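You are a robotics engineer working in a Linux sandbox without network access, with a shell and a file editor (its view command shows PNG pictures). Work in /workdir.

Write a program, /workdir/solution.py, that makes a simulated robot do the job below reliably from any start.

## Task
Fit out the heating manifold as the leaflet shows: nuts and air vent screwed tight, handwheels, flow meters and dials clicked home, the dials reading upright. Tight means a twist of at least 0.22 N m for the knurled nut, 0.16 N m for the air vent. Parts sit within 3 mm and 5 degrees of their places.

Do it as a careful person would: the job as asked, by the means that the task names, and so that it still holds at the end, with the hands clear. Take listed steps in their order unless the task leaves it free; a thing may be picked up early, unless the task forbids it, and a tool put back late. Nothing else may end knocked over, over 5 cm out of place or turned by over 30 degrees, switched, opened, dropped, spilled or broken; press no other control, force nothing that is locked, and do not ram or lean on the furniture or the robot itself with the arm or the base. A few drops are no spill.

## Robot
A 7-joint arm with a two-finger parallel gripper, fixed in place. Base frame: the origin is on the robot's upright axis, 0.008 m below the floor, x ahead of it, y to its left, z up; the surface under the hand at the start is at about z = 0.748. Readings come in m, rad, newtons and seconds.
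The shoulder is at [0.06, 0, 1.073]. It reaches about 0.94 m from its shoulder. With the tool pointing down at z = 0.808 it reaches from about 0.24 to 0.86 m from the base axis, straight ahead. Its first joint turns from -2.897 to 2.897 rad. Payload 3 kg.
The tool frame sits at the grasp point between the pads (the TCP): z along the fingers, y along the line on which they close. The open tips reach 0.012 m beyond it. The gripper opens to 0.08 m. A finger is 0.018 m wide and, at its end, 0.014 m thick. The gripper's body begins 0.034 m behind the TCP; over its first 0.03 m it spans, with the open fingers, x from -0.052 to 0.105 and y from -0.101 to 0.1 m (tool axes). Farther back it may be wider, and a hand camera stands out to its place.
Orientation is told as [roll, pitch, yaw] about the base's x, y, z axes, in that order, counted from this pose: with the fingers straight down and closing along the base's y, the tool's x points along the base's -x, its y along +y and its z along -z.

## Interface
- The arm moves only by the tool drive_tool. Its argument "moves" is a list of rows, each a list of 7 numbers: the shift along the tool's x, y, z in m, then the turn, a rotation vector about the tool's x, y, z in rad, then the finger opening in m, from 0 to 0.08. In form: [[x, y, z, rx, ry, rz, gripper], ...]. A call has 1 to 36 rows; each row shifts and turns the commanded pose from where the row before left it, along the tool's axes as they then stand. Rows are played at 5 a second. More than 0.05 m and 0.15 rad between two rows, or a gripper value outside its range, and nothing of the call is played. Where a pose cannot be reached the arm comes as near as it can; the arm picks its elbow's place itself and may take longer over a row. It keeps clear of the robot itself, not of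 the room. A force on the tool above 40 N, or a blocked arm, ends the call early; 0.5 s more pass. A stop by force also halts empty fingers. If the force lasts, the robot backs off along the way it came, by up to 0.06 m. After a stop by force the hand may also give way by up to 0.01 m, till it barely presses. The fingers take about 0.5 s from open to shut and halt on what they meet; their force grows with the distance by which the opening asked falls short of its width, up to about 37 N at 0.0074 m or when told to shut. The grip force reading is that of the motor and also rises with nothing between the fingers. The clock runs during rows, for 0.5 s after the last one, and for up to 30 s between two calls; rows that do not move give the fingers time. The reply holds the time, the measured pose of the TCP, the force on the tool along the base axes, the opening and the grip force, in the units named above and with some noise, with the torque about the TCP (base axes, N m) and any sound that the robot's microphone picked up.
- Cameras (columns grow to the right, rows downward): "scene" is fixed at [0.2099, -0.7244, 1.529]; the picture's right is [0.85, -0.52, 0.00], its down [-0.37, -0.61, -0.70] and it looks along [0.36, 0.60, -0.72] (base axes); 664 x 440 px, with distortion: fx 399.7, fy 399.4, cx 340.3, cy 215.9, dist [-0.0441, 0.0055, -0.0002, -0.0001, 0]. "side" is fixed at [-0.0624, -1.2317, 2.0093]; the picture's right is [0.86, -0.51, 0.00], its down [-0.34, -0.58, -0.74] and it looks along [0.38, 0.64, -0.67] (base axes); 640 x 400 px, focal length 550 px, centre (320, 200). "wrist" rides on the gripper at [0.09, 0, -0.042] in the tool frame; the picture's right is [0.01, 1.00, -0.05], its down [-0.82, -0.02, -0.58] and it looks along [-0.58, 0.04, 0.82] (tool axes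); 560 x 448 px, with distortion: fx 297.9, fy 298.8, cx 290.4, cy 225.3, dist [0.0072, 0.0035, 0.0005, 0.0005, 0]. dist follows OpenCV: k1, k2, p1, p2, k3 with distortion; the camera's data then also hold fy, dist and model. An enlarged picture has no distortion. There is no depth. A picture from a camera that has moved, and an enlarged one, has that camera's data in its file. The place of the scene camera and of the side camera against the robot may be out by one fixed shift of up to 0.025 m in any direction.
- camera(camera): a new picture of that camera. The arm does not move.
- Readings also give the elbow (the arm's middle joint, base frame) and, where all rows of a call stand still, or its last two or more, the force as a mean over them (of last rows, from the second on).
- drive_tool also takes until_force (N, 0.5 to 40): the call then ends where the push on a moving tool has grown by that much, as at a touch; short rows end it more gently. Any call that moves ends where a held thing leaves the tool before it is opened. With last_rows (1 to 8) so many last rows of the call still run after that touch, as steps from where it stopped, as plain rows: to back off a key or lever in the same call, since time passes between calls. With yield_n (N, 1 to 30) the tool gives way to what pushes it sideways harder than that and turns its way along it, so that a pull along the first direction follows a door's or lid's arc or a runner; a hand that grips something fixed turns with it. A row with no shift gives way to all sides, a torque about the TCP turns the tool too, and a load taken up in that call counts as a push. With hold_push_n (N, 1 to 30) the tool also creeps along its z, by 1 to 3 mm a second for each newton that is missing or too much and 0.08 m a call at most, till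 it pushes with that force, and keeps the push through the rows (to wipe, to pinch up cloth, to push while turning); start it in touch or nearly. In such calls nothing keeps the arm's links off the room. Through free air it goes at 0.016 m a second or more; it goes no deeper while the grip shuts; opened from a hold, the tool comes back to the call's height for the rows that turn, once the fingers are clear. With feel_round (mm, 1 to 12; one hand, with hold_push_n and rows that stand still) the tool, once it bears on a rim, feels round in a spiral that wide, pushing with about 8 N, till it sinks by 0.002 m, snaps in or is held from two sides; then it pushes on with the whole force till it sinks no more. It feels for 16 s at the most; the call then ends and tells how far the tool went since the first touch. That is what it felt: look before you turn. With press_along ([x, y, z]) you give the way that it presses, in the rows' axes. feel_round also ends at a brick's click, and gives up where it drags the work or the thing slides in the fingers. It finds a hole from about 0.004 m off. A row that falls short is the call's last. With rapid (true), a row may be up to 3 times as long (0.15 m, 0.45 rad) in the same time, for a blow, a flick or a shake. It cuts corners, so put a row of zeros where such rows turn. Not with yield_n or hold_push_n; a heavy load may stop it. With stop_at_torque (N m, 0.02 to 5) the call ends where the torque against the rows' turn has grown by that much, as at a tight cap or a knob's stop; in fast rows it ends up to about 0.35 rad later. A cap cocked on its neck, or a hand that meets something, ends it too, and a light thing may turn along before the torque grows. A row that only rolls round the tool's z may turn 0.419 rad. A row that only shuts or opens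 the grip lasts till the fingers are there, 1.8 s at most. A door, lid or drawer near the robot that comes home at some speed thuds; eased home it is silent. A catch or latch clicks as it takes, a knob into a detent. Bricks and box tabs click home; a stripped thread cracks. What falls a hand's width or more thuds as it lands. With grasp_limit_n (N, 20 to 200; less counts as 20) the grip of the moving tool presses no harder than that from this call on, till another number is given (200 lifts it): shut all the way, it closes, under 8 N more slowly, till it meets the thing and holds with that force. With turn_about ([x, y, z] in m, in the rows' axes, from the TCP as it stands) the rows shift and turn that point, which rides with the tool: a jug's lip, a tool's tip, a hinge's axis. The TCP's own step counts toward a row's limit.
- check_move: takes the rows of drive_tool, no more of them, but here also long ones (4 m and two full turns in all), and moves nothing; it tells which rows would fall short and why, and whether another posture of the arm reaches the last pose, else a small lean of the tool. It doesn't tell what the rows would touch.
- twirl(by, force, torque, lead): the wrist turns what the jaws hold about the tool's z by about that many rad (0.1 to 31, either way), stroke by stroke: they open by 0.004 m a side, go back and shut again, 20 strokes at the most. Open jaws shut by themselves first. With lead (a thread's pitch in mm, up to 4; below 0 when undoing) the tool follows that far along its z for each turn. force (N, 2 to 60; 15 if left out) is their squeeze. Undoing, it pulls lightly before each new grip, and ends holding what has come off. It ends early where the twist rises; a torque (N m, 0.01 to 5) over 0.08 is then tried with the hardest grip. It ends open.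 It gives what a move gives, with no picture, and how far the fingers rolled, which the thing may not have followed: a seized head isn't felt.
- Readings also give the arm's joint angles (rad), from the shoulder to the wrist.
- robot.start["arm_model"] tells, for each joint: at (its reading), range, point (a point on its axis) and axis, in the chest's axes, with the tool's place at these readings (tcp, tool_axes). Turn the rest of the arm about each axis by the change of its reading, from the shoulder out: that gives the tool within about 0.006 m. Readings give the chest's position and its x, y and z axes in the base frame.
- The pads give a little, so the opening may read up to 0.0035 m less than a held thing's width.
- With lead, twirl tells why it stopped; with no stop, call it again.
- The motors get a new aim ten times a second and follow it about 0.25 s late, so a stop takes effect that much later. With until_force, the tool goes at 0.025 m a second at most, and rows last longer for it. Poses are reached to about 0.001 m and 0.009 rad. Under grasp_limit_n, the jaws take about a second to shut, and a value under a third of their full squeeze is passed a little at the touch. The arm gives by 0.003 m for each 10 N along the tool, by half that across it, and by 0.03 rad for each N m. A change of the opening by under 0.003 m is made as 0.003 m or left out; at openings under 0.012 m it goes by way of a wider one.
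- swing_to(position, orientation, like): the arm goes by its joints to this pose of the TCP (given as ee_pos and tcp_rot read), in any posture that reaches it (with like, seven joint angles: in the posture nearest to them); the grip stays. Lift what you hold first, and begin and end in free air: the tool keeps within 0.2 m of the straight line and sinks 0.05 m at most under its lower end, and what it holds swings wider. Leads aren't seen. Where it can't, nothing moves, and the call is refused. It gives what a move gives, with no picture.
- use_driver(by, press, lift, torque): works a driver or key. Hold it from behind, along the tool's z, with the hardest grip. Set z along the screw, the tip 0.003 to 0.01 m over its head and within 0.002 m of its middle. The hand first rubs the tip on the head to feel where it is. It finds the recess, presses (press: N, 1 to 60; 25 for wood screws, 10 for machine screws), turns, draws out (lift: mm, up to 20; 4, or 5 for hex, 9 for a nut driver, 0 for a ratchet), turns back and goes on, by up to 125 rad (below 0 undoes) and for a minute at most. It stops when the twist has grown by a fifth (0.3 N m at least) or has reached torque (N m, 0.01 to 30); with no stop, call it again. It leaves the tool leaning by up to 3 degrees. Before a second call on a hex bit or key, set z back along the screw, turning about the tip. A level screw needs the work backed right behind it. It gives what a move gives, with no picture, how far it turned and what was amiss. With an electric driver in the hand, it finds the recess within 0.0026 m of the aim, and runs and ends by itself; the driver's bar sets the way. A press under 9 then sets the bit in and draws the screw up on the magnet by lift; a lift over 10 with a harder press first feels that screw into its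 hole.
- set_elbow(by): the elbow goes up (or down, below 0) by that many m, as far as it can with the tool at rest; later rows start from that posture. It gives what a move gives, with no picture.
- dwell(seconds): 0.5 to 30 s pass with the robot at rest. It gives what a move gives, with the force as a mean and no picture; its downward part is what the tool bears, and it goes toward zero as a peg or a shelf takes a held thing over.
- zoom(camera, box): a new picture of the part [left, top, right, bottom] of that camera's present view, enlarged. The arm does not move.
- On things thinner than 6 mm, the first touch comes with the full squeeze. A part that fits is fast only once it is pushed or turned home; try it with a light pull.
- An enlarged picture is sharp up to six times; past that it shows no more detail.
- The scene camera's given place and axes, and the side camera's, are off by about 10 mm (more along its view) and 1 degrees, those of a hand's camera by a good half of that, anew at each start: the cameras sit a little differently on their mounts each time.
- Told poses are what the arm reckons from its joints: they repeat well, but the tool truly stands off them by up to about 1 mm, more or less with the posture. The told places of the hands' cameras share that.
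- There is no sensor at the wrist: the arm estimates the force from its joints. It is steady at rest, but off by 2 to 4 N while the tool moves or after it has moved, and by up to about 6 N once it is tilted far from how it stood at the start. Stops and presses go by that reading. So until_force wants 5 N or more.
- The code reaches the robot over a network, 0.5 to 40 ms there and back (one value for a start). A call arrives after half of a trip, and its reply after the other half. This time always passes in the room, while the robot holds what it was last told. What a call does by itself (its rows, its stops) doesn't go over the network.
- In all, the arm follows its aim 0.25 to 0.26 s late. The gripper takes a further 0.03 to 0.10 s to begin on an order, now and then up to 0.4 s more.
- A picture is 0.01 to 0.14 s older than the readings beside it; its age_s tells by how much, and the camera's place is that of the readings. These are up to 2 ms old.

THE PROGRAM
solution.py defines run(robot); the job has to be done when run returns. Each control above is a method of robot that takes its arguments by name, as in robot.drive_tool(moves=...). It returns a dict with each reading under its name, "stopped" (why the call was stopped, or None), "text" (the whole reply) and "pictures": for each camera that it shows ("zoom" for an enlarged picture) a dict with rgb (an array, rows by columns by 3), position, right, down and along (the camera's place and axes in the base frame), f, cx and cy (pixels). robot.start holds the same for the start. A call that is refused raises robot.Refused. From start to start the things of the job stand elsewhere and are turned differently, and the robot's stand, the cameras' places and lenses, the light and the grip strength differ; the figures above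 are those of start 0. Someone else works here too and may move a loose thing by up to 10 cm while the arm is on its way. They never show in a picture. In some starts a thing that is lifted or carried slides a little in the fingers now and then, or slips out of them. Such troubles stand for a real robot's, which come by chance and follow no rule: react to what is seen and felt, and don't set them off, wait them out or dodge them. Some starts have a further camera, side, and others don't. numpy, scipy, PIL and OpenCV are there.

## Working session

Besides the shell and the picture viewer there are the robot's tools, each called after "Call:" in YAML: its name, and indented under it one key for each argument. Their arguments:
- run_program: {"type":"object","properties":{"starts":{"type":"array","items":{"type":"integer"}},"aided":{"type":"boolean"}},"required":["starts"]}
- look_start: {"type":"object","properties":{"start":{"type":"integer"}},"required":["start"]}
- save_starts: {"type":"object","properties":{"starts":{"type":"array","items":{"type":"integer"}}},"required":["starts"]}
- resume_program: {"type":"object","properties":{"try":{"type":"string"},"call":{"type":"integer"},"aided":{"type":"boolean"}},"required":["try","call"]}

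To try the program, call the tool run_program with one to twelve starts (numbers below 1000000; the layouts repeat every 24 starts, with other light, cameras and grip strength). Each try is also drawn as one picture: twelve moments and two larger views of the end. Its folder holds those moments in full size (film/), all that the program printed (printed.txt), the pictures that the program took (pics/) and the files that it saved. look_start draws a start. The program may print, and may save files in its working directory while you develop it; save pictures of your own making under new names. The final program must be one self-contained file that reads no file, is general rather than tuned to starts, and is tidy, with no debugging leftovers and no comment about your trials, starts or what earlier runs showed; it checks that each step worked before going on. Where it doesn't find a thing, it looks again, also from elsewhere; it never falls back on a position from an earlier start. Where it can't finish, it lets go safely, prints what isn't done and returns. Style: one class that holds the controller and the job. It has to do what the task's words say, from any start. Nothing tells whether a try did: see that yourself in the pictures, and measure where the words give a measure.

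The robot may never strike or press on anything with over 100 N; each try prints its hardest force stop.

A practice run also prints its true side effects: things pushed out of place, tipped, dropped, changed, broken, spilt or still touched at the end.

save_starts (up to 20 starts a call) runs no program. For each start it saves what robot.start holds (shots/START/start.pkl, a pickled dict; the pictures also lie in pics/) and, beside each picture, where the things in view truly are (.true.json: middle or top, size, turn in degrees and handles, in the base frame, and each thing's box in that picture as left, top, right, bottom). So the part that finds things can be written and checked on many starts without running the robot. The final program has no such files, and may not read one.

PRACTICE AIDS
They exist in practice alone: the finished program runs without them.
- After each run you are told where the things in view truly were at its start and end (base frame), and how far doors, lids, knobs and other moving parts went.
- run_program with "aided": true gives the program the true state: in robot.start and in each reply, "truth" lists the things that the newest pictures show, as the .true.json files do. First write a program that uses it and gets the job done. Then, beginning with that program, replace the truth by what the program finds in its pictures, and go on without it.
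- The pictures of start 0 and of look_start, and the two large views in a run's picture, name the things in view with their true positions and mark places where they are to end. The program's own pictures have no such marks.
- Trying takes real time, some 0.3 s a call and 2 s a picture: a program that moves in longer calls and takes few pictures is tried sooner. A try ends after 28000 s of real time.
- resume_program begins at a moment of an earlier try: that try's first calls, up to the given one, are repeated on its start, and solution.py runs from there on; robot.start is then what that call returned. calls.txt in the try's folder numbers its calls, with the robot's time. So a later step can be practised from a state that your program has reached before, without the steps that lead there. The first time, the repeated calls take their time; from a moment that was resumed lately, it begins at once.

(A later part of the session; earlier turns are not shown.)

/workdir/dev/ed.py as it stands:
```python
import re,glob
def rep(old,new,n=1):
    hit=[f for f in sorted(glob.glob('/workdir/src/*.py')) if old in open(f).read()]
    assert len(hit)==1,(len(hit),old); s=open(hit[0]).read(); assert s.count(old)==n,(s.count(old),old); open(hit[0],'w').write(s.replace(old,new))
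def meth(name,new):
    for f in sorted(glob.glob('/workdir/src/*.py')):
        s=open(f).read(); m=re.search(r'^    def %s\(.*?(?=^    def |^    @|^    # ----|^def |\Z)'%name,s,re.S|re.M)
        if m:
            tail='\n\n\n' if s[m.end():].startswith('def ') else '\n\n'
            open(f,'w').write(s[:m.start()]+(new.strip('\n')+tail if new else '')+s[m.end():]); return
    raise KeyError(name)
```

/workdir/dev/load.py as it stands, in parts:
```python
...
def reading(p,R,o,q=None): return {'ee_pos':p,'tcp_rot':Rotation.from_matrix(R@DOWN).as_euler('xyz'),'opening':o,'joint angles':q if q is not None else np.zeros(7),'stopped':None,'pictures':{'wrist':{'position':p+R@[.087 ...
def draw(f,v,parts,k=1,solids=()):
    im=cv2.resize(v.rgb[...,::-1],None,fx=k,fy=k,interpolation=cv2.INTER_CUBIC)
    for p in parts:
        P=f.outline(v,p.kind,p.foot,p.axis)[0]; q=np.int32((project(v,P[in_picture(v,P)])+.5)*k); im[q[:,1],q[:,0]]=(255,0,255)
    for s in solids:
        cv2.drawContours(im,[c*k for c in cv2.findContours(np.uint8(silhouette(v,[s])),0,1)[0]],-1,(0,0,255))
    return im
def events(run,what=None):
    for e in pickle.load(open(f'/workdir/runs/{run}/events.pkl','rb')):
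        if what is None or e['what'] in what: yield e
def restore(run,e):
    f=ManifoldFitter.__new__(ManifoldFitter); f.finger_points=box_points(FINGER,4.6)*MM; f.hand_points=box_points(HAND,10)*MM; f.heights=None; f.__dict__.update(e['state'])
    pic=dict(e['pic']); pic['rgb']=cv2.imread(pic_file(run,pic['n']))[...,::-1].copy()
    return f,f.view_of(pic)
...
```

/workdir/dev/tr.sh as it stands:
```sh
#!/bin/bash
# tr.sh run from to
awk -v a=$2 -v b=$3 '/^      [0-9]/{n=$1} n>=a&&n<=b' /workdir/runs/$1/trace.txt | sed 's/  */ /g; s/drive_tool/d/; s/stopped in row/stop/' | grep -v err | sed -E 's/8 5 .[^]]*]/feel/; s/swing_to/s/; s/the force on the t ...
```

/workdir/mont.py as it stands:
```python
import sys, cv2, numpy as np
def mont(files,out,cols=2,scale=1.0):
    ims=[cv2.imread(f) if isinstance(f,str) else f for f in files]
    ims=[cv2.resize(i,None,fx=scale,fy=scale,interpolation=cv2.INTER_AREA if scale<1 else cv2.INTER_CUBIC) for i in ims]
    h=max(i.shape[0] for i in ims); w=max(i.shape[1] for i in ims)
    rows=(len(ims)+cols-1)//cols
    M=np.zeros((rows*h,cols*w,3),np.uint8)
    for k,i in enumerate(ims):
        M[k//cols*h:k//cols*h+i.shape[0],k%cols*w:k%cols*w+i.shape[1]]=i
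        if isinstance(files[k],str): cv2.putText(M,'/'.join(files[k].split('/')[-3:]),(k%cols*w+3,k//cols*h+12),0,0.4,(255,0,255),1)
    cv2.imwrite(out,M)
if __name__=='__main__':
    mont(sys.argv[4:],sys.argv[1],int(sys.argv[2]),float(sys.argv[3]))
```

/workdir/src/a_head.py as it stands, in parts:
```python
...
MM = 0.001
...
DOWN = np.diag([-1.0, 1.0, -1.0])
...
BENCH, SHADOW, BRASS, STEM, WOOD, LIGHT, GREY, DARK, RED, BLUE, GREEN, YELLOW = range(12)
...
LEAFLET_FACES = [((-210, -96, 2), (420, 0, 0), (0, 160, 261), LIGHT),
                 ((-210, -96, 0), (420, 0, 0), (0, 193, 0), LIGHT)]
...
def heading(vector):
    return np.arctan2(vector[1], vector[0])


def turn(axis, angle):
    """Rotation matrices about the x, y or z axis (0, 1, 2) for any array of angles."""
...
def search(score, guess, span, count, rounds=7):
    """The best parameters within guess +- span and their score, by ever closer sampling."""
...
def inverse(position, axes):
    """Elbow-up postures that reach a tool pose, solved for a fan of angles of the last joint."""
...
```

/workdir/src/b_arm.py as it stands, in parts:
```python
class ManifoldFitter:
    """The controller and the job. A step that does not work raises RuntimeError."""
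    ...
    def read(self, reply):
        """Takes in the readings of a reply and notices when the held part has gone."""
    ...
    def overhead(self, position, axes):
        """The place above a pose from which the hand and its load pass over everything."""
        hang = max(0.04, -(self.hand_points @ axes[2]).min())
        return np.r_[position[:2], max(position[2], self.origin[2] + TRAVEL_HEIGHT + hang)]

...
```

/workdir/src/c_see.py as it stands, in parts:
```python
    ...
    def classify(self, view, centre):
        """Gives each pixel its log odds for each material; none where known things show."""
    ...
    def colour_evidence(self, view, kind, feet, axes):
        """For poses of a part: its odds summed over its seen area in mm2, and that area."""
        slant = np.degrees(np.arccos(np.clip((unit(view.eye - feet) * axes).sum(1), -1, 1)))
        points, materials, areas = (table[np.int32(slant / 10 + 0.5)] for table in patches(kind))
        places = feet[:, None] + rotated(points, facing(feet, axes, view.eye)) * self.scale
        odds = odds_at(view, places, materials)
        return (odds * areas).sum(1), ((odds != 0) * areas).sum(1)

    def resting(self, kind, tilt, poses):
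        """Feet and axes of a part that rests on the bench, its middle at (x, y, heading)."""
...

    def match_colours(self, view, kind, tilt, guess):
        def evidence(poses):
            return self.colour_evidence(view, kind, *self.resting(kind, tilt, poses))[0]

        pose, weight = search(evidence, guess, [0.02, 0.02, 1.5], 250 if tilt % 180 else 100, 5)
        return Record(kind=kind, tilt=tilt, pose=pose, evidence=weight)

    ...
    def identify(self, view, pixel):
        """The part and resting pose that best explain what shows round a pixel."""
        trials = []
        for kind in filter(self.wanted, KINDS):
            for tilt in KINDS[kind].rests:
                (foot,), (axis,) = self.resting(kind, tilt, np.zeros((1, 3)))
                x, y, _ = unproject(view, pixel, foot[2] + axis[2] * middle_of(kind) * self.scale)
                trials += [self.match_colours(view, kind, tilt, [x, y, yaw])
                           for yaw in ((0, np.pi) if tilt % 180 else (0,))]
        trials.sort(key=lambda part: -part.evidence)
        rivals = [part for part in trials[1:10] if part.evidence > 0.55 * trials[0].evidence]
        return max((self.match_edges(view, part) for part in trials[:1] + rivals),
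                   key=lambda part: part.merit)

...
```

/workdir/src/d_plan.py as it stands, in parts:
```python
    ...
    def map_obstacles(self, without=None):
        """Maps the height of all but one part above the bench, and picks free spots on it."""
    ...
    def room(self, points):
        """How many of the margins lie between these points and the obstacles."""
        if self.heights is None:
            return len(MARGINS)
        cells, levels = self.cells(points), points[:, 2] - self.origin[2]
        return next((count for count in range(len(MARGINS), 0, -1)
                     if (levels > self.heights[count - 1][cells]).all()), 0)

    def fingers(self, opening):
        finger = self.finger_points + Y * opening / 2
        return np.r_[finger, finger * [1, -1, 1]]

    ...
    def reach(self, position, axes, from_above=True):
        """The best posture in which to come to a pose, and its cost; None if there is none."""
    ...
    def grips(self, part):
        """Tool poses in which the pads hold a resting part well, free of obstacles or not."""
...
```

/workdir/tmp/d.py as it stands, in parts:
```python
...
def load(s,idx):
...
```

Call:
run_program:
  starts: [0,5,7,8,11,2]
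  aided: true

```text
start 0: the program ran to its end; ended at 1425 s after 482 calls; force stops 0; side effects: none; picture: runs/017_start0/film.png
truly, at the start (base frame, m): valve insert middle [0.727, 0.046, 0.77], turned -150.0 degrees; valve insert middle [0.79, 0.072, 0.77], turned 141.0 degrees; valve insert middle [0.605, 0.261, 0.77], turned 123.0 degrees; knurled nut middle [0.798, 0.294, 0.755], turned 23.0 degrees; knurled nut middle [0.504, 0.197, 0.755], turned 8.0 degrees; knurled nut middle [0.847, 0.111, 0.755], turned 170.0 degrees; blue handwheel middle [0.561, -0.478, 0.759], turned -93.0 degrees; green handwheel middle [0.578, -0.319, 0.759], turned -96.0 degrees; yellow handwheel middle [0.548, -0.397, 0.759], turned -95.0 degrees; flow meter middle [0.472, -0.283, 0.759], turned 150.0 degrees; flow meter middle [0.744, -0.178, 0.759], turned 139.0 degrees; flow meter middle [0.475, -0.503, 0.759], turned 11.0 degrees; pressure gauge middle [0.55, 0.108, 0.767], turned 68.0 degrees; dial thermometer middle [0.355, -0.475, 0.767], turned -15.0 degrees; air vent middle [0.487, -0.377, 0.764], turned -106.0 degrees; valve block middle [0.687, 0.196, 0.757], turned -110.0 degrees
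truly, at the end (base frame, m): valve insert middle [0.649, -0.165, 0.831], turned -148.0 degrees; valve insert middle [0.663, -0.046, 0.831], turned 144.0 degrees; valve insert middle [0.656, -0.106, 0.831], turned 128.0 degrees; knurled nut middle [0.655, -0.105, 0.823], turned -42.0 degrees; knurled nut middle [0.662, -0.046, 0.823], turned 15.0 degrees; knurled nut middle [0.649, -0.165, 0.823], turned 77.0 degrees; blue handwheel middle [0.662, -0.046, 0.854], turned -143.0 degrees; green handwheel middle [0.655, -0.105, 0.854], turned 118.0 degrees; yellow handwheel middle [0.649, -0.165, 0.854], turned -118.0 degrees; flow meter middle [0.576, -0.096, 0.836], turned -159.0 degrees; flow meter middle [0.569, -0.156, 0.836], turned -113.0 degrees; flow meter middle [0.583, -0.037, 0.836], turned -167.0 degrees; pressure gauge middle [0.669, 0.016, 0.828], turned -96.0 degrees; dial thermometer middle [0.59, 0.025, 0.828], turned -96.0 degrees; air vent middle [0.642, -0.227, 0.836], turned 36.0 degrees; valve block middle [0.687, 0.196, 0.757], turned -110.0 degrees
trouble 173 the air vent is not where it was thought to be
survey 305 2 {'flo': 1}
|V|V|V|K|K+|Ks|As|B|G|Y|F(slip 286)|Fs(slip 345)f|Fs|P(slip 423)|T fitted 15 t 1425 real 1543 cpu 199 yaw -96.4

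start 5: the program ran to its end; ended at 1193 s after 426 calls; force stops 0; side effects: none; picture: runs/017_start5/film.png
truly, at the start (base frame, m): valve insert middle [0.612, 0.554, 0.77], turned -56.0 degrees; valve insert middle [0.803, 0.135, 0.77], turned 119.0 degrees; valve insert middle [0.525, 0.519, 0.77], turned -139.0 degrees; knurled nut middle [0.574, 0.45, 0.754], turned 59.0 degrees; knurled nut middle [0.761, 0.292, 0.754], turned -74.0 degrees; knurled nut middle [0.439, 0.309, 0.754], turned 49.0 degrees; blue handwheel middle [0.622, -0.149, 0.757], turned -100.0 degrees; green handwheel middle [0.531, -0.141, 0.757], turned -63.0 degrees; yellow handwheel middle [0.554, -0.211, 0.757], turned -102.0 degrees; flow meter middle [0.702, -0.232, 0.758], turned 42.0 degrees; flow meter middle [0.61, -0.342, 0.758], turned 87.0 degrees; flow meter middle [0.87, -0.096, 0.758], turned -107.0 degrees; pressure gauge middle [0.502, 0.234, 0.766], turned -91.0 degrees; dial thermometer middle [0.467, -0.065, 0.766], turned -123.0 degrees; air vent middle [0.87, -0.303, 0.763], turned -14.0 degrees
truly, at the end (base frame, m): valve insert middle [0.682, 0.097, 0.832], turned -61.0 degrees; valve insert middle [0.689, 0.036, 0.832], turned -127.0 degrees; valve insert middle [0.676, 0.159, 0.832], turned -136.0 degrees; knurled nut middle [0.676, 0.159, 0.824], turned 115.0 degrees; knurled nut middle [0.689, 0.036, 0.824], turned 12.0 degrees; knurled nut middle [0.683, 0.097, 0.824], turned 158.0 degrees; blue handwheel middle [0.676, 0.159, 0.856], turned 175.0 degrees; green handwheel middle [0.683, 0.097, 0.856], turned -87.0 degrees; yellow handwheel middle [0.689, 0.036, 0.856], turned -92.0 degrees; flow meter middle [0.6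, 0.089, 0.838], turned -103.0 degrees; flow meter middle [0.594, 0.151, 0.838], turned 139.0 degrees; flow meter middle [0.606, 0.027, 0.838], turned -80.0 degrees; pressure gauge middle [0.67, 0.223, 0.829], turned -84.0 degrees; dial thermometer middle [0.587, 0.215, 0.829], turned -84.0 degrees; air vent middle [0.695, -0.028, 0.837], turned 156.0 degrees; valve block middle [0.653, 0.412, 0.755], turned -119.0 degrees
|Vf|V|V(slip 83)s(slip 114)s|K|K|K|As|B|G|Y|Ff|Fs|Fsf|P|T fitted 15 t 1193 real 1316 cpu 166 yaw -84.4

start 7: the program ran to its end; ended at 908 s after 260 calls; force stops 0; side effects: none; picture: runs/017_start7/film.png
truly, at the start (base frame, m): valve insert middle [0.715, 0.433, 0.758], turned -28.0 degrees; valve insert middle [0.344, 0.417, 0.758], turned -123.0 degrees; valve insert middle [0.402, 0.424, 0.758], turned -129.0 degrees; knurled nut middle [0.407, 0.362, 0.743], turned -3.0 degrees; knurled nut middle [0.748, 0.333, 0.743], turned -160.0 degrees; knurled nut middle [0.439, -0.105, 0.743], turned 132.0 degrees; blue handwheel middle [0.499, 0.523, 0.746], turned -88.0 degrees; green handwheel middle [0.487, -0.045, 0.746], turned -45.0 degrees; yellow handwheel middle [0.547, -0.101, 0.746], turned -86.0 degrees; flow meter middle [0.481, -0.272, 0.747], turned -74.0 degrees; flow meter middle [0.758, 0.003, 0.747], turned 105.0 degrees; flow meter middle [0.781, -0.103, 0.747], turned -43.0 degrees; pressure gauge middle [0.749, 0.259, 0.755], turned -92.0 degrees; dial thermometer middle [0.724, 0.135, 0.755], turned 95.0 degrees; air vent middle [0.759, -0.304, 0.751], turned 106.0 degrees
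truly, at the end (base frame, m): valve insert middle [0.631, 0.106, 0.817], turned -48.0 degrees; valve insert middle [0.626, 0.164, 0.817], turned -106.0 degrees; valve insert middle [0.621, 0.223, 0.817], turned -137.0 degrees; knurled nut middle [0.621, 0.223, 0.81], turned -140.0 degrees; knurled nut middle [0.631, 0.106, 0.81], turned 40.0 degrees; knurled nut middle [0.626, 0.164, 0.81], turned 88.0 degrees; blue handwheel middle [0.499, 0.523, 0.746], turned -88.0 degrees; green handwheel middle [0.487, -0.045, 0.746], turned -45.0 degrees; yellow handwheel middle [0.547, -0.101, 0.746], turned -86.0 degrees; flow meter middle [0.481, -0.272, 0.747], turned -74.0 degrees; flow meter middle [0.758, 0.003, 0.747], turned 105.0 degrees; flow meter middle [0.781, -0.103, 0.747], turned -43.0 degrees; pressure gauge middle [0.749, 0.259, 0.755], turned -92.0 degrees; dial thermometer middle [0.724, 0.135, 0.755], turned 95.0 degrees; air vent middle [0.759, -0.304, 0.751], turned 106.0 degrees; meter block middle [0.634, -0.126, 0.744], turned -119.0 degrees
trouble 98 the fingers did not close on the knurled nut
trouble 190 the air vent is not where it was thought to be
trouble 213 the air vent is not where it was thought to be
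trouble 236 the air vent is not where it was thought to be
trouble 259 the air vent is not where it was thought to be
Stopped because the air vent is not where it was thought to be. Not fitted: air vent, blue handwheel, green handwheel, yellow handwheel, flow meter, flow meter, flow meter, pressure gauge, thermometer.
|Vf|V|Vf|K+|K|K|A fitted 6 t 908 real 1088 cpu 167 yaw -85.1

start 8: the program ran to its end; ended at 87 s after 40 calls; force stops 0; side effects: none; picture: runs/017_start8/film.png
truly, at the start (base frame, m): valve insert middle [0.619, -0.129, 0.767], turned 115.0 degrees; valve insert middle [0.683, 0.054, 0.767], turned -70.0 degrees; valve insert middle [0.84, -0.271, 0.767], turned -72.0 degrees; knurled nut middle [0.884, -0.037, 0.752], turned -41.0 degrees; knurled nut middle [0.767, -0.338, 0.752], turned -29.0 degrees; knurled nut middle [0.671, -0.116, 0.752], turned -153.0 degrees; blue handwheel middle [0.168, -0.558, 0.756], turned -136.0 degrees; green handwheel middle [0.277, -0.573, 0.756], turned -109.0 degrees; yellow handwheel middle [0.323, -0.563, 0.756], turned -132.0 degrees; flow meter middle [0.15, -0.709, 0.756], turned 1.0 degrees; flow meter middle [0.242, -0.523, 0.756], turned 90.0 degrees; flow meter middle [0.223, -0.743, 0.756], turned 15.0 degrees; pressure gauge middle [0.545, -0.49, 0.764], turned 94.0 degrees; dial thermometer middle [0.124, -0.589, 0.764], turned 77.0 degrees; air vent middle [0.06, -0.658, 0.76], turned 136.0 degrees
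truly, at the end (base frame, m): valve insert middle [0.619, -0.129, 0.767], turned 115.0 degrees; valve insert middle [0.683, 0.054, 0.767], turned -70.0 degrees; valve insert middle [0.84, -0.271, 0.767], turned -72.0 degrees; knurled nut middle [0.884, -0.037, 0.752], turned -41.0 degrees; knurled nut middle [0.767, -0.338, 0.752], turned -29.0 degrees; knurled nut middle [0.671, -0.116, 0.752], turned -153.0 degrees; blue handwheel middle [0.168, -0.558, 0.756], turned -136.0 degrees; green handwheel middle [0.277, -0.573, 0.756], turned -109.0 degrees; yellow handwheel middle [0.323, -0.563, 0.756], turned -132.0 degrees; flow meter middle [0.15, -0.709, 0.756], turned 1.0 degrees; flow meter middle [0.242, -0.523, 0.756], turned 90.0 degrees; flow meter middle [0.223, -0.743, 0.756], turned 15.0 degrees; pressure gauge middle [0.545, -0.49, 0.764], turned 94.0 degrees; dial thermometer middle [0.124, -0.589, 0.764], turned 77.0 degrees; air vent middle [0.06, -0.658, 0.76], turned 136.0 degrees; meter block middle [0.293, -0.638, 0.754], turned -167.0 degrees
Stopped because the arm fell short of a pose. Not fitted: all parts.
 fitted 0 t 87 real 156 cpu 36 yaw -136.6

start 11: the program ran to its end; ended at 685 s after 199 calls; force stops 0; side effects: none; picture: runs/017_start11/film.png
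truly, at the start (base frame, m): valve insert middle [0.334, 0.834, 0.76], turned -82.0 degrees; valve insert middle [0.364, 0.772, 0.76], turned 140.0 degrees; valve insert middle [0.42, 0.324, 0.76], turned 55.0 degrees; knurled nut middle [0.603, 0.531, 0.745], turned 107.0 degrees; knurled nut middle [0.259, 0.53, 0.745], turned 162.0 degrees; knurled nut middle [0.343, 0.601, 0.745], turned -22.0 degrees; blue handwheel middle [0.771, 0.158, 0.748], turned -68.0 degrees; green handwheel middle [0.648, 0.284, 0.748], turned -77.0 degrees; yellow handwheel middle [0.697, 0.22, 0.748], turned -45.0 degrees; flow meter middle [0.549, 0.15, 0.749], turned -86.0 degrees; flow meter middle [0.62, 0.191, 0.749], turned -137.0 degrees; flow meter middle [0.757, 0.258, 0.748], turned 147.0 degrees; pressure gauge middle [0.138, 0.562, 0.757], turned 87.0 degrees; dial thermometer middle [0.644, 0.096, 0.757], turned 42.0 degrees; air vent middle [0.881, 0.109, 0.753], turned 49.0 degrees
truly, at the end (base frame, m): valve insert middle [0.601, 0.43, 0.819], turned 10.0 degrees; valve insert middle [0.558, 0.47, 0.819], turned 126.0 degrees; valve insert middle [0.514, 0.511, 0.819], turned 52.0 degrees; knurled nut middle [0.603, 0.531, 0.745], turned 107.0 degrees; knurled nut middle [0.558, 0.47, 0.812], turned -71.0 degrees; knurled nut middle [0.515, 0.51, 0.812], turned -23.0 degrees; blue handwheel middle [0.771, 0.158, 0.748], turned -68.0 degrees; green handwheel middle [0.648, 0.284, 0.748], turned -77.0 degrees; yellow handwheel middle [0.697, 0.22, 0.748], turned -45.0 degrees; flow meter middle [0.549, 0.15, 0.749], turned -86.0 degrees; flow meter middle [0.62, 0.191, 0.749], turned -137.0 degrees; flow meter middle [0.757, 0.258, 0.748], turned 147.0 degrees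; pressure gauge middle [0.138, 0.562, 0.757], turned 87.0 degrees; dial thermometer middle [0.644, 0.096, 0.757], turned 42.0 degrees; air vent middle [0.881, 0.109, 0.753], turned 49.0 degrees; meter block middle [0.821, 0.316, 0.746], turned -54.0 degrees
REFUSED swing_to it found no way there; nothing moved
REFUSED swing_to it found no way there; nothing moved
trouble 143 no knurled nut was found that the fingers can get at
survey 162 2 {'pre': 1, 'the': 1}
trouble 162 no knurled nut was found that the fingers can get at
trouble 181 no knurled nut was found that the fingers can get at
survey 199 2 {'pre': -1, 'the': 1}
trouble 199 no knurled nut was found that the fingers can get at
Stopped because no knurled nut was found that the fingers can get at. Not fitted: knurled nut, air vent, blue handwheel, green handwheel, yellow handwheel, flow meter, flow meter, flow meter, pressure gauge, thermometer.
|V|Vf|V|K|K+|K fitted 5 t 685 real 963 cpu 236 yaw -42.6

start 2: the program ran to its end; ended at 1027 s after 346 calls; force stops 0; side effects: none; picture: runs/017_start2/film.png
truly, at the start (base frame, m): valve insert middle [0.646, 0.242, 0.761], turned -124.0 degrees; valve insert middle [0.831, 0.191, 0.761], turned 76.0 degrees; valve insert middle [0.839, 0.281, 0.761], turned 36.0 degrees; knurled nut middle [0.629, -0.188, 0.744], turned 9.0 degrees; knurled nut middle [0.511, 0.086, 0.744], turned 93.0 degrees; knurled nut middle [0.628, 0.391, 0.744], turned -176.0 degrees; blue handwheel middle [0.765, 0.141, 0.748], turned -59.0 degrees; green handwheel middle [0.639, -0.26, 0.748], turned -90.0 degrees; yellow handwheel middle [0.656, -0.348, 0.748], turned -66.0 degrees; flow meter middle [0.849, -0.35, 0.749], turned -36.0 degrees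; flow meter middle [0.57, -0.334, 0.749], turned -153.0 degrees; flow meter middle [0.536, -0.443, 0.749], turned 1.0 degrees; pressure gauge middle [0.562, 0.289, 0.757], turned -63.0 degrees; dial thermometer middle [0.863, -0.239, 0.757], turned -174.0 degrees; air vent middle [0.506, -0.229, 0.753], turned -106.0 degrees
truly, at the end (base frame, m): valve insert middle [0.711, -0.02, 0.824], turned 141.0 degrees; valve insert middle [0.704, 0.106, 0.824], turned 94.0 degrees; valve insert middle [0.707, 0.043, 0.824], turned 56.0 degrees; knurled nut middle [0.707, 0.043, 0.816], turned -70.0 degrees; knurled nut middle [0.711, -0.02, 0.816], turned 116.0 degrees; knurled nut middle [0.703, 0.107, 0.816], turned -178.0 degrees; blue handwheel middle [0.703, 0.107, 0.849], turned 115.0 degrees; green handwheel middle [0.707, 0.043, 0.849], turned -136.0 degrees; yellow handwheel middle [0.711, -0.02, 0.849], turned -67.0 degrees; flow meter middle [0.849, -0.35, 0.749], turned -36.0 degrees; flow meter middle [0.623, 0.038, 0.83], turned -47.0 degrees; flow meter middle [0.619, 0.101, 0.83], turned 115.0 degrees; pressure gauge middle [0.562, 0.289, 0.757], turned -63.0 degrees; dial thermometer middle [0.863, -0.239, 0.757], turned -174.0 degrees; air vent middle [0.715, -0.085, 0.829], turned -67.0 degrees; meter block middle [0.751, -0.297, 0.746], turned -93.0 degrees
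trouble 285 no flow meter was found that the fingers can get at
trouble 304 no flow meter was found that the fingers can get at
trouble 325 no flow meter was found that the fingers can get at
trouble 346 no flow meter was found that the fingers can get at
Stopped because no flow meter was found that the fingers can get at. Not fitted: flow meter, pressure gauge, thermometer.
|V|Vf|V|K|K|K|As|Bs|G|Y|Ff|F|F fitted 12 t 1027 real 1149 cpu 119 yaw -86.9
```

```bash
cd /workdir && dev/tr.sh 017_start8 30 45; echo; dev/tr.sh 017_start7 183 215; cat dev/t_insp.py; python dev/t_insp.py 017_start7:190:213 017_start0:173
```

```text
 30 42.0 d 2 [0. 0. 0. 0. 0. 0.] > [ 375.8 -260.5 1074.7] F [0.2, -1.3, -1.5] Mz 0.0 o 0.0799 0.1 
 31 42.0 camera wrist >
 32 44.3 s [-0.53, -0.49, -0.93, 2.61, -0.43, 0.31, -3.23] 0.03 > [ 156.5 -495. 1074.9] F [2.2, -0.7, -0.8] Mz -0.13 o 0.0799 0.1 
 33 45.2 d 2 [0. 0. 0. 0. 0. 0.] > [ 157. -494.8 1074.9] F [1.0, -1.6, -1.0] Mz -0.07 o 0.0799 0.0 
 34 45.2 camera wrist >
 35 53.0 s [-0.16, 0.23, -1.1, 2.13, 1.18, 0.35, 1.95] 0.02 > [ 259.2 -618.1 1074.5] F [0.5, -0.8, -0.2] Mz 0.18 o 0.0799 0.0 
 36 53.9 d 2 [0. 0. 0. 0. 0. 0.] > [ 259.3 -618. 1074.6] F [0.5, -0.8, 0.0] Mz 0.18 o 0.0799 0.0 
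 37 53.9 camera wrist >
 survey air90 blu flo99 flo99 flo99 gre knu knu knu pre the val val val yel 32s
 38 85.7 d 27 [ -296.2 155.4 -220.7 -1088.8 -98.1 2766.2] > [ 274.3 -583.1 1074. ] F [0.6, -1.7, 1.1] Mz 0.19 o 0.0196 0.1 {'out of reach, approached as far as the arm can': 'row 2 (row 2: joint 7 at its end (1 is at the shoulder)
 39 86.4 d 26 [ -278.2 185.3 -208.4 -1030.2 -98.9 2589.2] > [ 274.1 -583.1 1073.9] F [0.7, -1.7, 1.1] Mz 0.19 o 0.0196 0.1 {'out of reach, approached as far as the arm can': 'row 1 (row 1: joint 7 at its end (1 is at the shoulder)
 40 87.2 d 26 [ -278.4 185.3 -208.4 -1030.2 -98.9 2589.2] > [ 274.1 -583.1 1073.9] F [0.7, -1.7, 1.3] Mz 0.18 o 0.0196 0.0 {'out of reach, approached as far as the arm can': 'row 1 (row 1: joint 7 at its end (1 is at the shoulder)

 183 647.9 d 3 [ 0. 0. -5.1 -3. 3. 0. ] > [630.3 106.2 815.7] F [0.5, 0.1, -2.4] Mz 0.32 o 0.0437 0.0 
 184 720.1 twirl 10 25 0.3 1.5 > [630.3 106.2 814.5] F [-0.4, -0.9, -1.2] Mz 0.07 o 0.0466 0.1 the twist at the wrist rose to the torque asked for {'fingers rolled': 9.495, 'strokes': 8}
 185 721.0 d 2 [0. 0. 0. 0. 0. 0.] > [630.3 106.2 814.5] F [-0.4, -0.8, -1.2] Mz 0.05 o 0.0437 0.1 
 186 722.9 d 7 [ -0.5 -0.7 -116.3 0. 0. 0. ] > [630.7 106.2 930.3] F [-0.2, -0.9, -0.4] Mz 0.24 o 0.0437 0.1 
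STEP 6 air vent (122, 40) after call 186 t 722.9
 187 726.5 s [-0.82, 0.99, 0.53, 1.04, -0.0, 1.23, -2.38] 0.01 > [ 759. -315.9 930.5] F [0.6, 1.7, -0.4] Mz 0.29 o 0.0437 0.0 
 188 727.4 d 2 [0. 0. 0. 0. 0. 0.] > [ 759.2 -315.4 930.4] F [0.7, 1.3, -0.5] Mz 0.25 o 0.0437 0.0 
 189 729.1 d 6 [ 0.2 28.2 91.5 0. 0. 0. ] > [ 747.9 -285.9 840.8] F [2.4, 0.2, -1.1] Mz 0.28 o 0.0437 0.0 
 190 729.1 camera wrist >
 TROUBLE the air vent is not where it was thought to be [470.1 126. 107.4]
 191 731.9 d 6 [-30.2 -24.8 -81.7 0. 0. 0. ] > [ 747.8 -285.6 930.9] F [0.2, 0.7, -1.7] Mz 0.16 o 0.0437 0.1 
 192 734.8 s [0.11, -0.19, 0.02, 2.6, -0.23, 0.04, -2.9] 0.04 > [ 592. 92. 1066.2] F [2.2, -0.1, 0.8] Mz 0.39 o 0.0437 0.0 
 193 735.9 d 2 [0. 0. 0. 0. 0. 0.] > [ 592.1 91.5 1065.7] F [1.4, 2.0, 0.6] Mz 0.12 o 0.0795 0.0 
 194 735.9 camera wrist >
 195 738.6 s [0.62, 0.13, 0.04, 2.13, -0.95, 0.25, -2.0] 0.02 > [ 563.8 420.3 1065.6] F [1.3, 1.2, 0.5] Mz 0.26 o 0.0795 0.0 
 196 739.5 d 2 [0. 0. 0. 0. 0. 0.] > [ 563.8 420.3 1065.6] F [1.3, 1.3, 0.6] Mz 0.26 o 0.0795 0.1 
 197 739.5 camera wrist >
 198 741.7 s [0.85, -0.23, 0.0, 2.51, -0.68, 0.37, -2.15] 0.02 > [ 405.4 396.8 1066.2] F [1.1, 1.6, -0.8] Mz 0.16 o 0.0795 0.1 
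 199 742.6 d 2 [0. 0. 0. 0. 0. 0.] > [ 405.5 396.9 1066.5] F [1.1, 1.8, -0.9] Mz 0.16 o 0.0795 0.1 
 200 742.6 camera wrist >
 201 744.8 s [0.94, -1.16, -0.81, 2.95, -1.23, 0.86, -2.24] 0.04 > [ 413. 75.8 1065.8] F [2.1, 1.1, 1.4] Mz 0.36 o 0.0795 0.1 
 202 745.7 d 2 [0. 0. 0. 0. 0. 0.] > [ 413. 76.3 1065.4] F [0.6, 2.0, 1.3] Mz 0.25 o 0.0795 0.0 
 203 745.7 camera wrist >
 204 747.8 s [0.14, -0.56, -0.8, 2.73, -0.44, 0.3, -3.24] 0.02 > [ 460. -241.3 1065.6] F [0.9, 0.9, 0.8] Mz 0.18 o 0.0795 0.0 
 205 748.6 d 2 [0. 0. 0. 0. 0. 0.] > [ 460.6 -241.1 1065.8] F [1.1, -0.9, 1.7] Mz 0.22 o 0.0795 0.1 
 206 748.6 camera wrist >
 207 756.0 s [-1.16, 0.01, 0.75, 2.24, 1.05, 0.43, 1.69] 0.39 > [ 620.9 -237.4 1065.8] F [-0.1, 2.1, 1.1] Mz 0.05 o 0.0795 0.0 
 208 756.9 d 2 [0. 0. 0. 0. 0. 0.] > [ 620.8 -237.4 1065.8] F [-0.2, 2.2, 1.2] Mz 0.06 o 0.0795 0.0 
 209 756.9 camera wrist >
 survey air90 blu flo99 flo99 flo99 gre pre the yel 25s
 210 788.1 s [-0.82, 0.99, 0.53, 1.04, 0.0, 1.23, -2.38] 0.0 > [ 760.3 -315.3 930.3] F [1.2, 1.5, 1.2] Mz 0.17 o 0.0795 0.0 
 211 789.2 d 2 [0. 0. 0. 0. 0. 0.] > [ 760.3 -315.2 930.4] F [1.2, 1.5, 1.1] Mz 0.17 o 0.0459 0.0 
 212 790.9 d 6 [ 0.2 28.2 91.5 0. 0. 0. ] > [ 748.7 -286.1 840.5] F [0.7, 0.8, 0.6] Mz 0.37 o 0.0459 0.0 
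 213 790.9 camera wrist >
 TROUBLE the air vent is not where it was thought to be [470.4 126.8 107.1]
 214 793.6 d 6 [-29.6 -25.5 -81.6 0. 0. 0. ] > [ 749. -286.1 930.7] F [0.9, 1.0, -0.7] Mz 0.33 o 0.0459 0.1 
 215 796.3 s [0.34, -0.1, 0.01, 2.46, -0.68, 0.12, -2.37] 0.02 > [ 579.8 231.5 1065.7] F [1.5, -0.4, 1.1] Mz 0.28 o 0.0459 0.1 
exec(open('/workdir/dev/load.py').read())
L=[]
for a in sys.argv[1:]:
    run,*ns=a.split(':')
    for e in events(run,['inspect']):
        if str(e['pic']['n']) not in ns: continue
        f,v=restore(run,e); t=f.target; idf=f.identify; got=[]; f.read_dial=lambda *a:X; f.look=lambda:v
        def spy(*a):
            p=idf(*a); got.append(p)
            if np.linalg.norm(p.foot-t.foot)<.06: print('  ',p.kind,p.tilt,np.int32((p.pose-t.pose)*[1000,1000,57]),'%.0f c%.1f e%.2f'%(p.evidence,p.colours,p.edges),f.credible(p),in_picture(v,f.body(p)).mean())
            return p
        f.identify=spy; print(run,e['pic']['n'],t.kind,t.tilt)
        try: f.inspect(t,t.kind)
        except RuntimeError as x: pass
        L.append(draw(f,v,f.parts,1,f.blocks))
mont(L,'tmp/a.png',3,1)
017_start7 190 air vent 90
   air vent 90 [   0    1 -178] 4937 c3.1 e0.65 False 1.0
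   air vent 90 [   0    1 -178] 4942 c3.1 e0.65 False 1.0
   air vent 90 [   0    1 -178] 4942 c3.1 e0.65 False 1.0
017_start7 213 air vent 90
   air vent 90 [   0    1 -179] 4843 c3.0 e0.63 False 1.0
   air vent 90 [   0    1 -177] 4931 c3.1 e0.63 False 1.0
   air vent 90 [   2   -6 -177] 3853 c2.4 e0.70 False 1.0
017_start0 173 air vent 90
   air vent 90 [ -1  -2 179] 5071 c3.2 e0.65 False 1.0
   air vent 90 [  1  -5 177] 4105 c2.6 e0.65 False 1.0
   air vent 90 [ -1  -2 179] 5071 c3.2 e0.65 False 1.0
   air vent 90 [  -1   -2 -178] 5085 c3.2 e0.65 False 1.0
```

View /workdir/tmp/a.png

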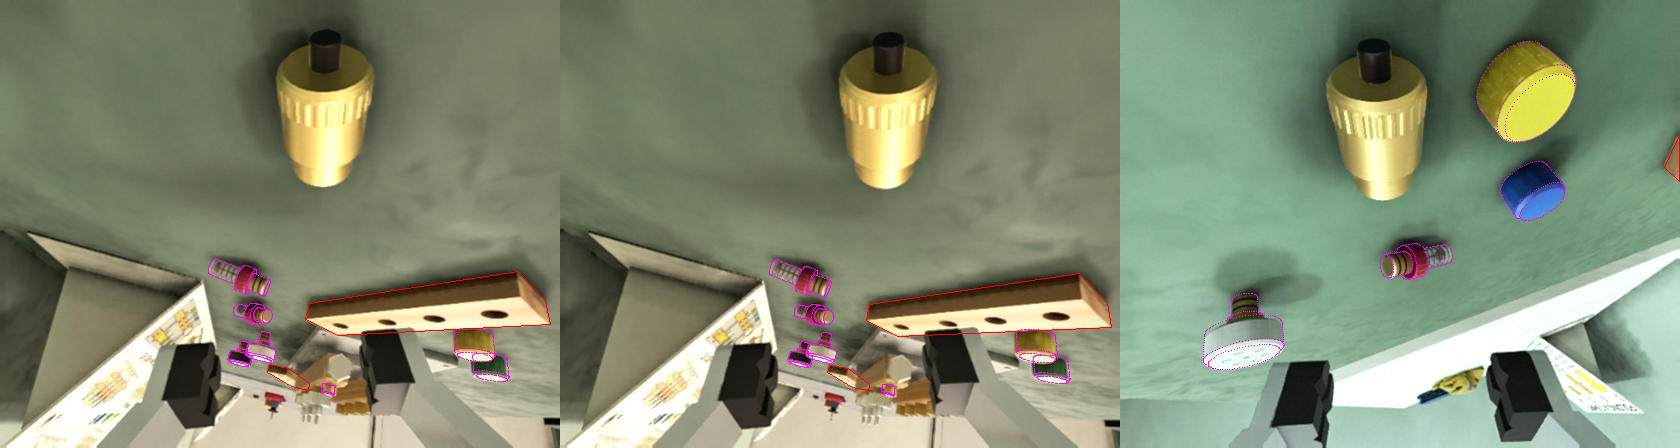

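```bash
cd /workdir && cat > tmp/e.py <<'EOF'
exec(open('/workdir/dev/ed.py').read())
meth('match_colours','''
    def match_colours(self, view, kind, tilt, guess, swivel):
        def evidence(poses):
            return self.colour_evidence(view, kind, *self.resting(kind, tilt, poses))[0]

        pose, weight = search(evidence, guess, [0.02, 0.02, swivel], int(100 + 130 * swivel), 5)
        return Record(kind=kind, tilt=tilt, pose=pose, evidence=weight)
''')
rep('''                trials += [self.match_colours(view, kind, tilt, [x, y, yaw])
                           for yaw in ((0, np.pi) if tilt % 180 else (0,))]
''','''                lying = bool(tilt % 180)
                trials.append(self.match_colours(view, kind, tilt, [x, y, 0], np.pi * lying))
                if lying:
                    reverse = trials[-1].pose + [0, 0, np.pi]
                    trials.append(self.match_colours(view, kind, tilt, reverse, 0.4))
''')
EOF
python tmp/e.py; python dev/t_insp.py 017_start7:190:213 017_start0:173
cat > dev/t_why.py <<'EOF'
exec(open('/workdir/dev/load.py').read())
import collections
for a in sys.argv[1:]:
    run,kind=a.split(':')
    f=ManifoldFitter(Record(start=reading([.5,0,1],DOWN,.08))); f.__dict__.update(pickle.load(open(f'runs/{run}/end.pkl','rb')))
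    S=f.fixtures[-1]; print('leaflet',np.int32((S-f.origin)@f.frame/MM).tolist(),f.scale, 'origin',f.origin,np.degrees(heading(f.frame[:,1])))
    for p in f.parts:
        if not p.kind.startswith(kind): continue
        f.map_obstacles(without=p); print(p.kind,p.tilt,p.pose,(p.foot-f.origin)@f.frame/MM,'bearing',heading(p.foot))
        C=collections.Counter()
        for g in f.grips(p):
            fr=f.room(g.position+f.fingers(g.opening)@g.axes.T); hr=f.room(g.position-.003*Z+f.hand_points@g.axes.T)
            ik=len(inverse(g.position,g.axes))>0; ik2=len(inverse(f.overhead(g.position,g.axes),g.axes))>0; r=bool(f.reach(g.position,g.axes))
            C[(fr>0,hr,ik,ik2,r)]+=1
            if fr and hr>=1 and ik: print('  yaw %.0f lean %.0f'%(np.degrees(heading(g.axes[:,0]@f.frame)),np.degrees(np.arccos(-g.axes[2,2]))),'camup' if g.axes[2,0]>0 else 'camdown',g.level,'%.3f'%g.opening,fr,hr,ik2,r) if C[(fr>0,hr,ik,ik2,r)]<4 else 0
        for k in sorted(C): print(k,C[k])
EOF
python dev/t_why.py 017_start2:flow 017_start11:knurled
```

```text
017_start7 190 air vent 90
   air vent 90 [0 0 0] 4723 c3.1 e0.85 True 1.0
017_start7 213 air vent 90
   air vent 90 [0 0 0] 4774 c3.2 e0.84 True 1.0
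017_start0 173 air vent 90
   air vent 90 [0 0 0] 5038 c3.3 e0.79 True 1.0
leaflet [[-212, 211, 2], [229, 210, 2], [230, 379, 277], [-212, 380, 277], [-212, 211, 0], [229, 210, 0], [230, 414, 0], [-212, 414, 0]] 0.001053765047958642 origin [0.67 0.04 0.74] 3.146063049679377
flow meter 99 [ 0.85 -0.35  4.27] [377.65 176.31  17.04] bearing -0.36211654477254246
(True, 0, False, False, False) 273
(True, 0, False, True, False) 4
(True, 0, True, True, True) 24
(True, 1, False, False, False) 23
(True, 2, False, False, False) 72
(True, 3, False, False, False) 76
(True, 4, False, False, False) 189
(True, 5, False, False, False) 227
leaflet [[-195, 167, 2], [275, 199, 2], [263, 378, 295], [-207, 346, 295], [-195, 167, 0], [275, 199, 0], [261, 415, 0], [-210, 384, 0]] 0.0009853791511100355 origin [0.53 0.44 0.74] 47.41003779590667
knurled nut 0 [0.6  0.53 1.42] [ -8.35 114.7    0.  ] bearing 0.7220001362069364
  yaw 73 lean 5 camup 12 0.046 4 1 True True
  yaw 73 lean 5 camup 12 0.038 4 1 True True
  yaw 73 lean 5 camup 20 0.046 4 1 True True
  yaw 96 lean 5 camup 20 0.046 5 2 True True
  yaw 96 lean 5 camup 20 0.038 5 2 True True
(False, 0, True, True, True) 6
(True, 0, False, False, False) 724
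(True, 0, False, True, False) 56
(True, 0, True, True, False) 90
(True, 0, True, True, True) 1762
(True, 1, False, False, False) 12
(True, 1, True, True, True) 8
(True, 2, False, False, False) 18
(True, 2, True, True, True) 2
(True, 3, False, False, False) 10
```

```bash
cd /workdir && grep -B0 -A0 -h -E "slipped|^   plan" runs/01[1-7]_start*/trace.txt | grep -B1 slipped | grep -v '^--' | sed 's/  */ /g' | cut -c1-110 | paste - - | sed 's/TROUBLE the.*fingers//' ; python - <<'EOF'
exec(open('/workdir/dev/load.py').read())
for run in ['017_start11','017_start2','017_start8','017_start7','017_start5','017_start0']:
    st=pickle.load(open(f'runs/{run}/end.pkl','rb')); S=st['fixtures'][-1]
    T=[t for e in events(run,['survey']) for t in e['truth'] or [] if 'leaf' in t['name']]
    print(run,T[:1], (S[4]+S[6])/2, np.linalg.norm(S[1]-S[0]), np.degrees(heading(S[1]-S[0])))
print({t['name'] for e in events(run) for t in e['truth'] or []})
EOF
python dev/t_stock.py 017_start11:37
```

```text
 
 
 
 
 
  [-284.3 -145.8 102.2]
  [-245.8 -217. 174.7]
  [-350.6 -30. 86.6]
  [316. -26.1 213.7]
  [-200.3 -89.1 195.5]
  [ 341.6 -215.4 190.2]
017_start11 [{'name': 'leaflet', 'centre': [0.746, 0.615, 0.861], 'size': [0.393, 0.18, 0.248], 'yaw': -39.0, 'tilt': 0, 'foot_top_z': [0.737, 0.985]}] [0.75 0.63 0.74] 0.47251762491945587 -38.7166066636512
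017_start2 [{'name': 'leaflet', 'centre': [0.973, 0.043, 0.871], 'size': [0.426, 0.195, 0.269], 'yaw': -87.0, 'tilt': 0, 'foot_top_z': [0.736, 1.006]}] [0.98 0.05 0.74] 0.44271182925435126 -86.96378557031127
017_start8 [{'name': 'leaflet', 'centre': [0.621, -0.666, 0.882], 'size': [0.433, 0.199, 0.274], 'yaw': -129.0, 'tilt': 0, 'foot_top_z': [0.745, 1.019]}] [ 0.62 -0.68  0.74] 0.45248355688840936 -129.32395154753803
017_start7 [{'name': 'leaflet', 'centre': [0.908, 0.186, 0.871], 'size': [0.429, 0.197, 0.271], 'yaw': -88.0, 'tilt': 0, 'foot_top_z': [0.735, 1.006]}] [0.91 0.2  0.74] 0.4462951364567553 -87.80477959101103
017_start5 [{'name': 'leaflet', 'centre': [0.947, 0.19, 0.876], 'size': [0.41, 0.188, 0.259], 'yaw': -85.0, 'tilt': 0, 'foot_top_z': [0.746, 1.005]}] [0.95 0.2  0.75] 0.4264217110578281 -84.54720353420278
017_start0 [{'name': 'leaflet', 'centre': [0.916, -0.16, 0.887], 'size': [0.442, 0.203, 0.279], 'yaw': -95.0, 'tilt': 0, 'foot_top_z': [0.748, 1.027]}] [ 0.92 -0.15  0.75] 0.4682253785273992 -95.4960326355539
{'meter block', 'flow meter', 'air vent', 'leaflet', 'blue handwheel', 'valve block', 'yellow handwheel', 'pressure gauge', 'valve insert', 'knurled nut', 'dial thermometer', 'green handwheel'}
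017_start11 37 55s 2 flo99[310  -1] 4091 c3.9 e1.01; flo99[ 220 -176] 3712 c3.7 e0.93; flo99[ 262 -119] 3688 c3.6 e0.98; air90[481  19] 7265 c4.7 e1.16;
```

View /workdir/tmp/a.png

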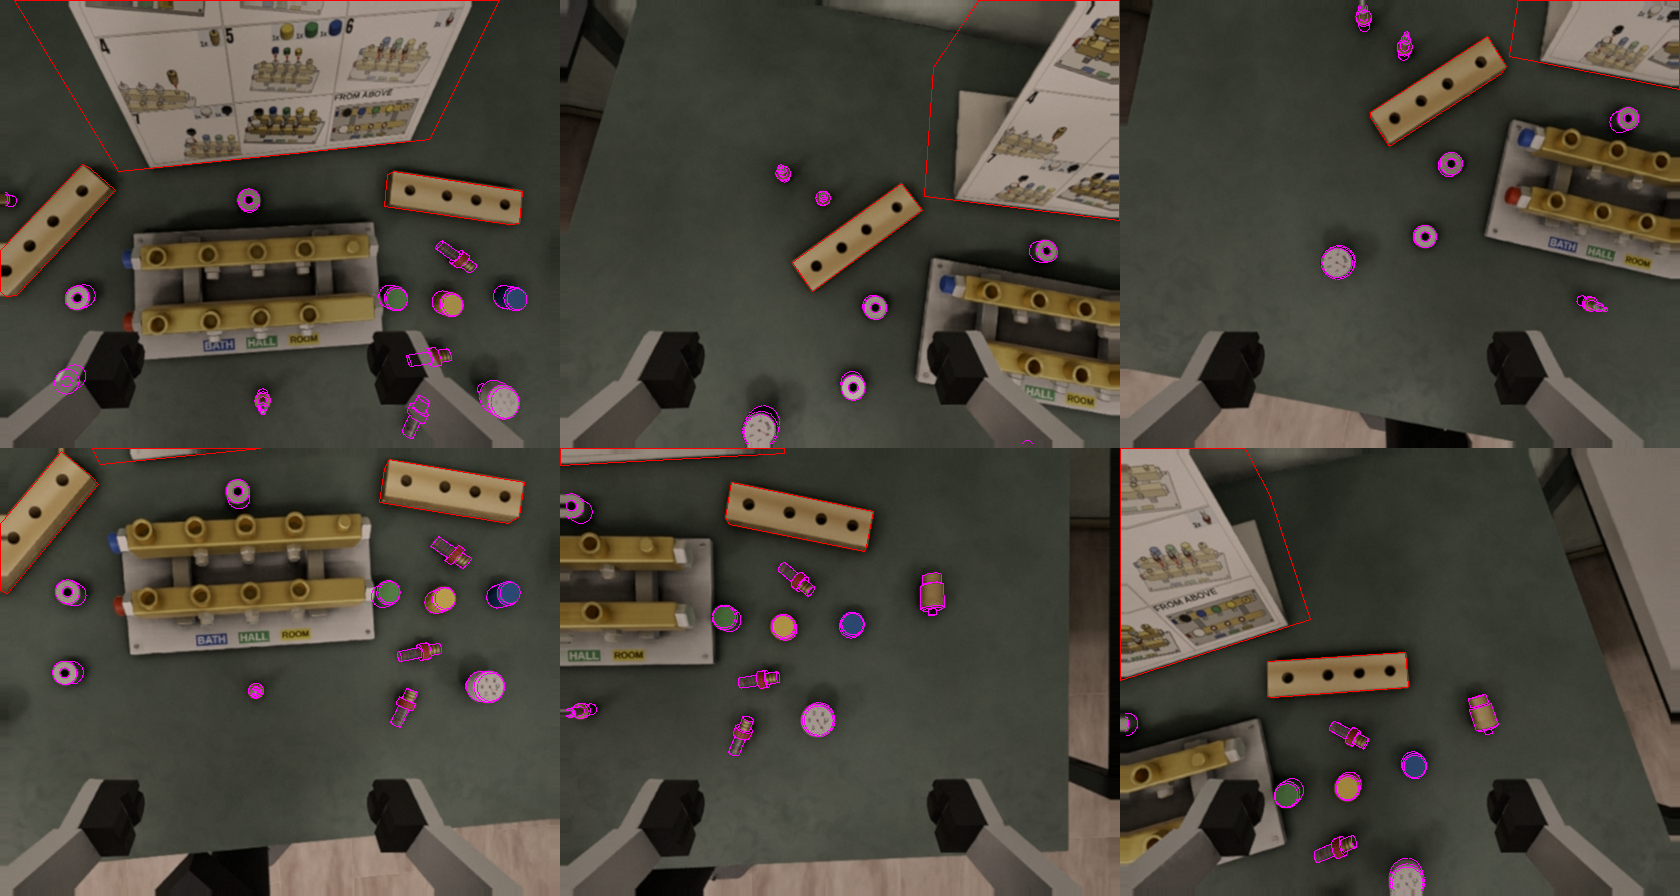

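```bash
cd /workdir && cat > tmp/t1.py <<'EOF'
exec(open('/workdir/dev/load.py').read())
run='017_start11'
E=list(events(run,['survey']))[:6]; R=[restore(run,e) for e in E]; f=R[-1][0]; V=[r[1] for r in R]
for v in V: f.classify(v,(f.origin+np.r_[v.eye[:2],f.origin[2]])/2)
T=[t for e in E for t in e['truth'] or [] if 'leaf' in t['name']][0]
corner, first, second, materials = map(np.array, zip(*LEAFLET_FACES)); sides=np.stack([first,second],1)
corners = (corner[:, None] + [(0, 0), (1, 0), (1, 1), (0, 1)] @ sides).reshape(-1, 3)
S=corners@turn(2,np.radians(T['yaw'])).T*T['size'][0]/420+[*T['centre'][:2],f.origin[2]]
L=[draw(f,v,[],1,[S]) for v in (V[0],V[1],V[5])]
L+=[cv2.applyColorMap(np.uint8(np.clip(v.odds[...,LIGHT]*25+128,0,255)),cv2.COLORMAP_TURBO) for v in (V[0],V[1],V[5])]
mont(L,'tmp/a.png',3,1)
EOF
python tmp/t1.py
```

```text
(no output)
```

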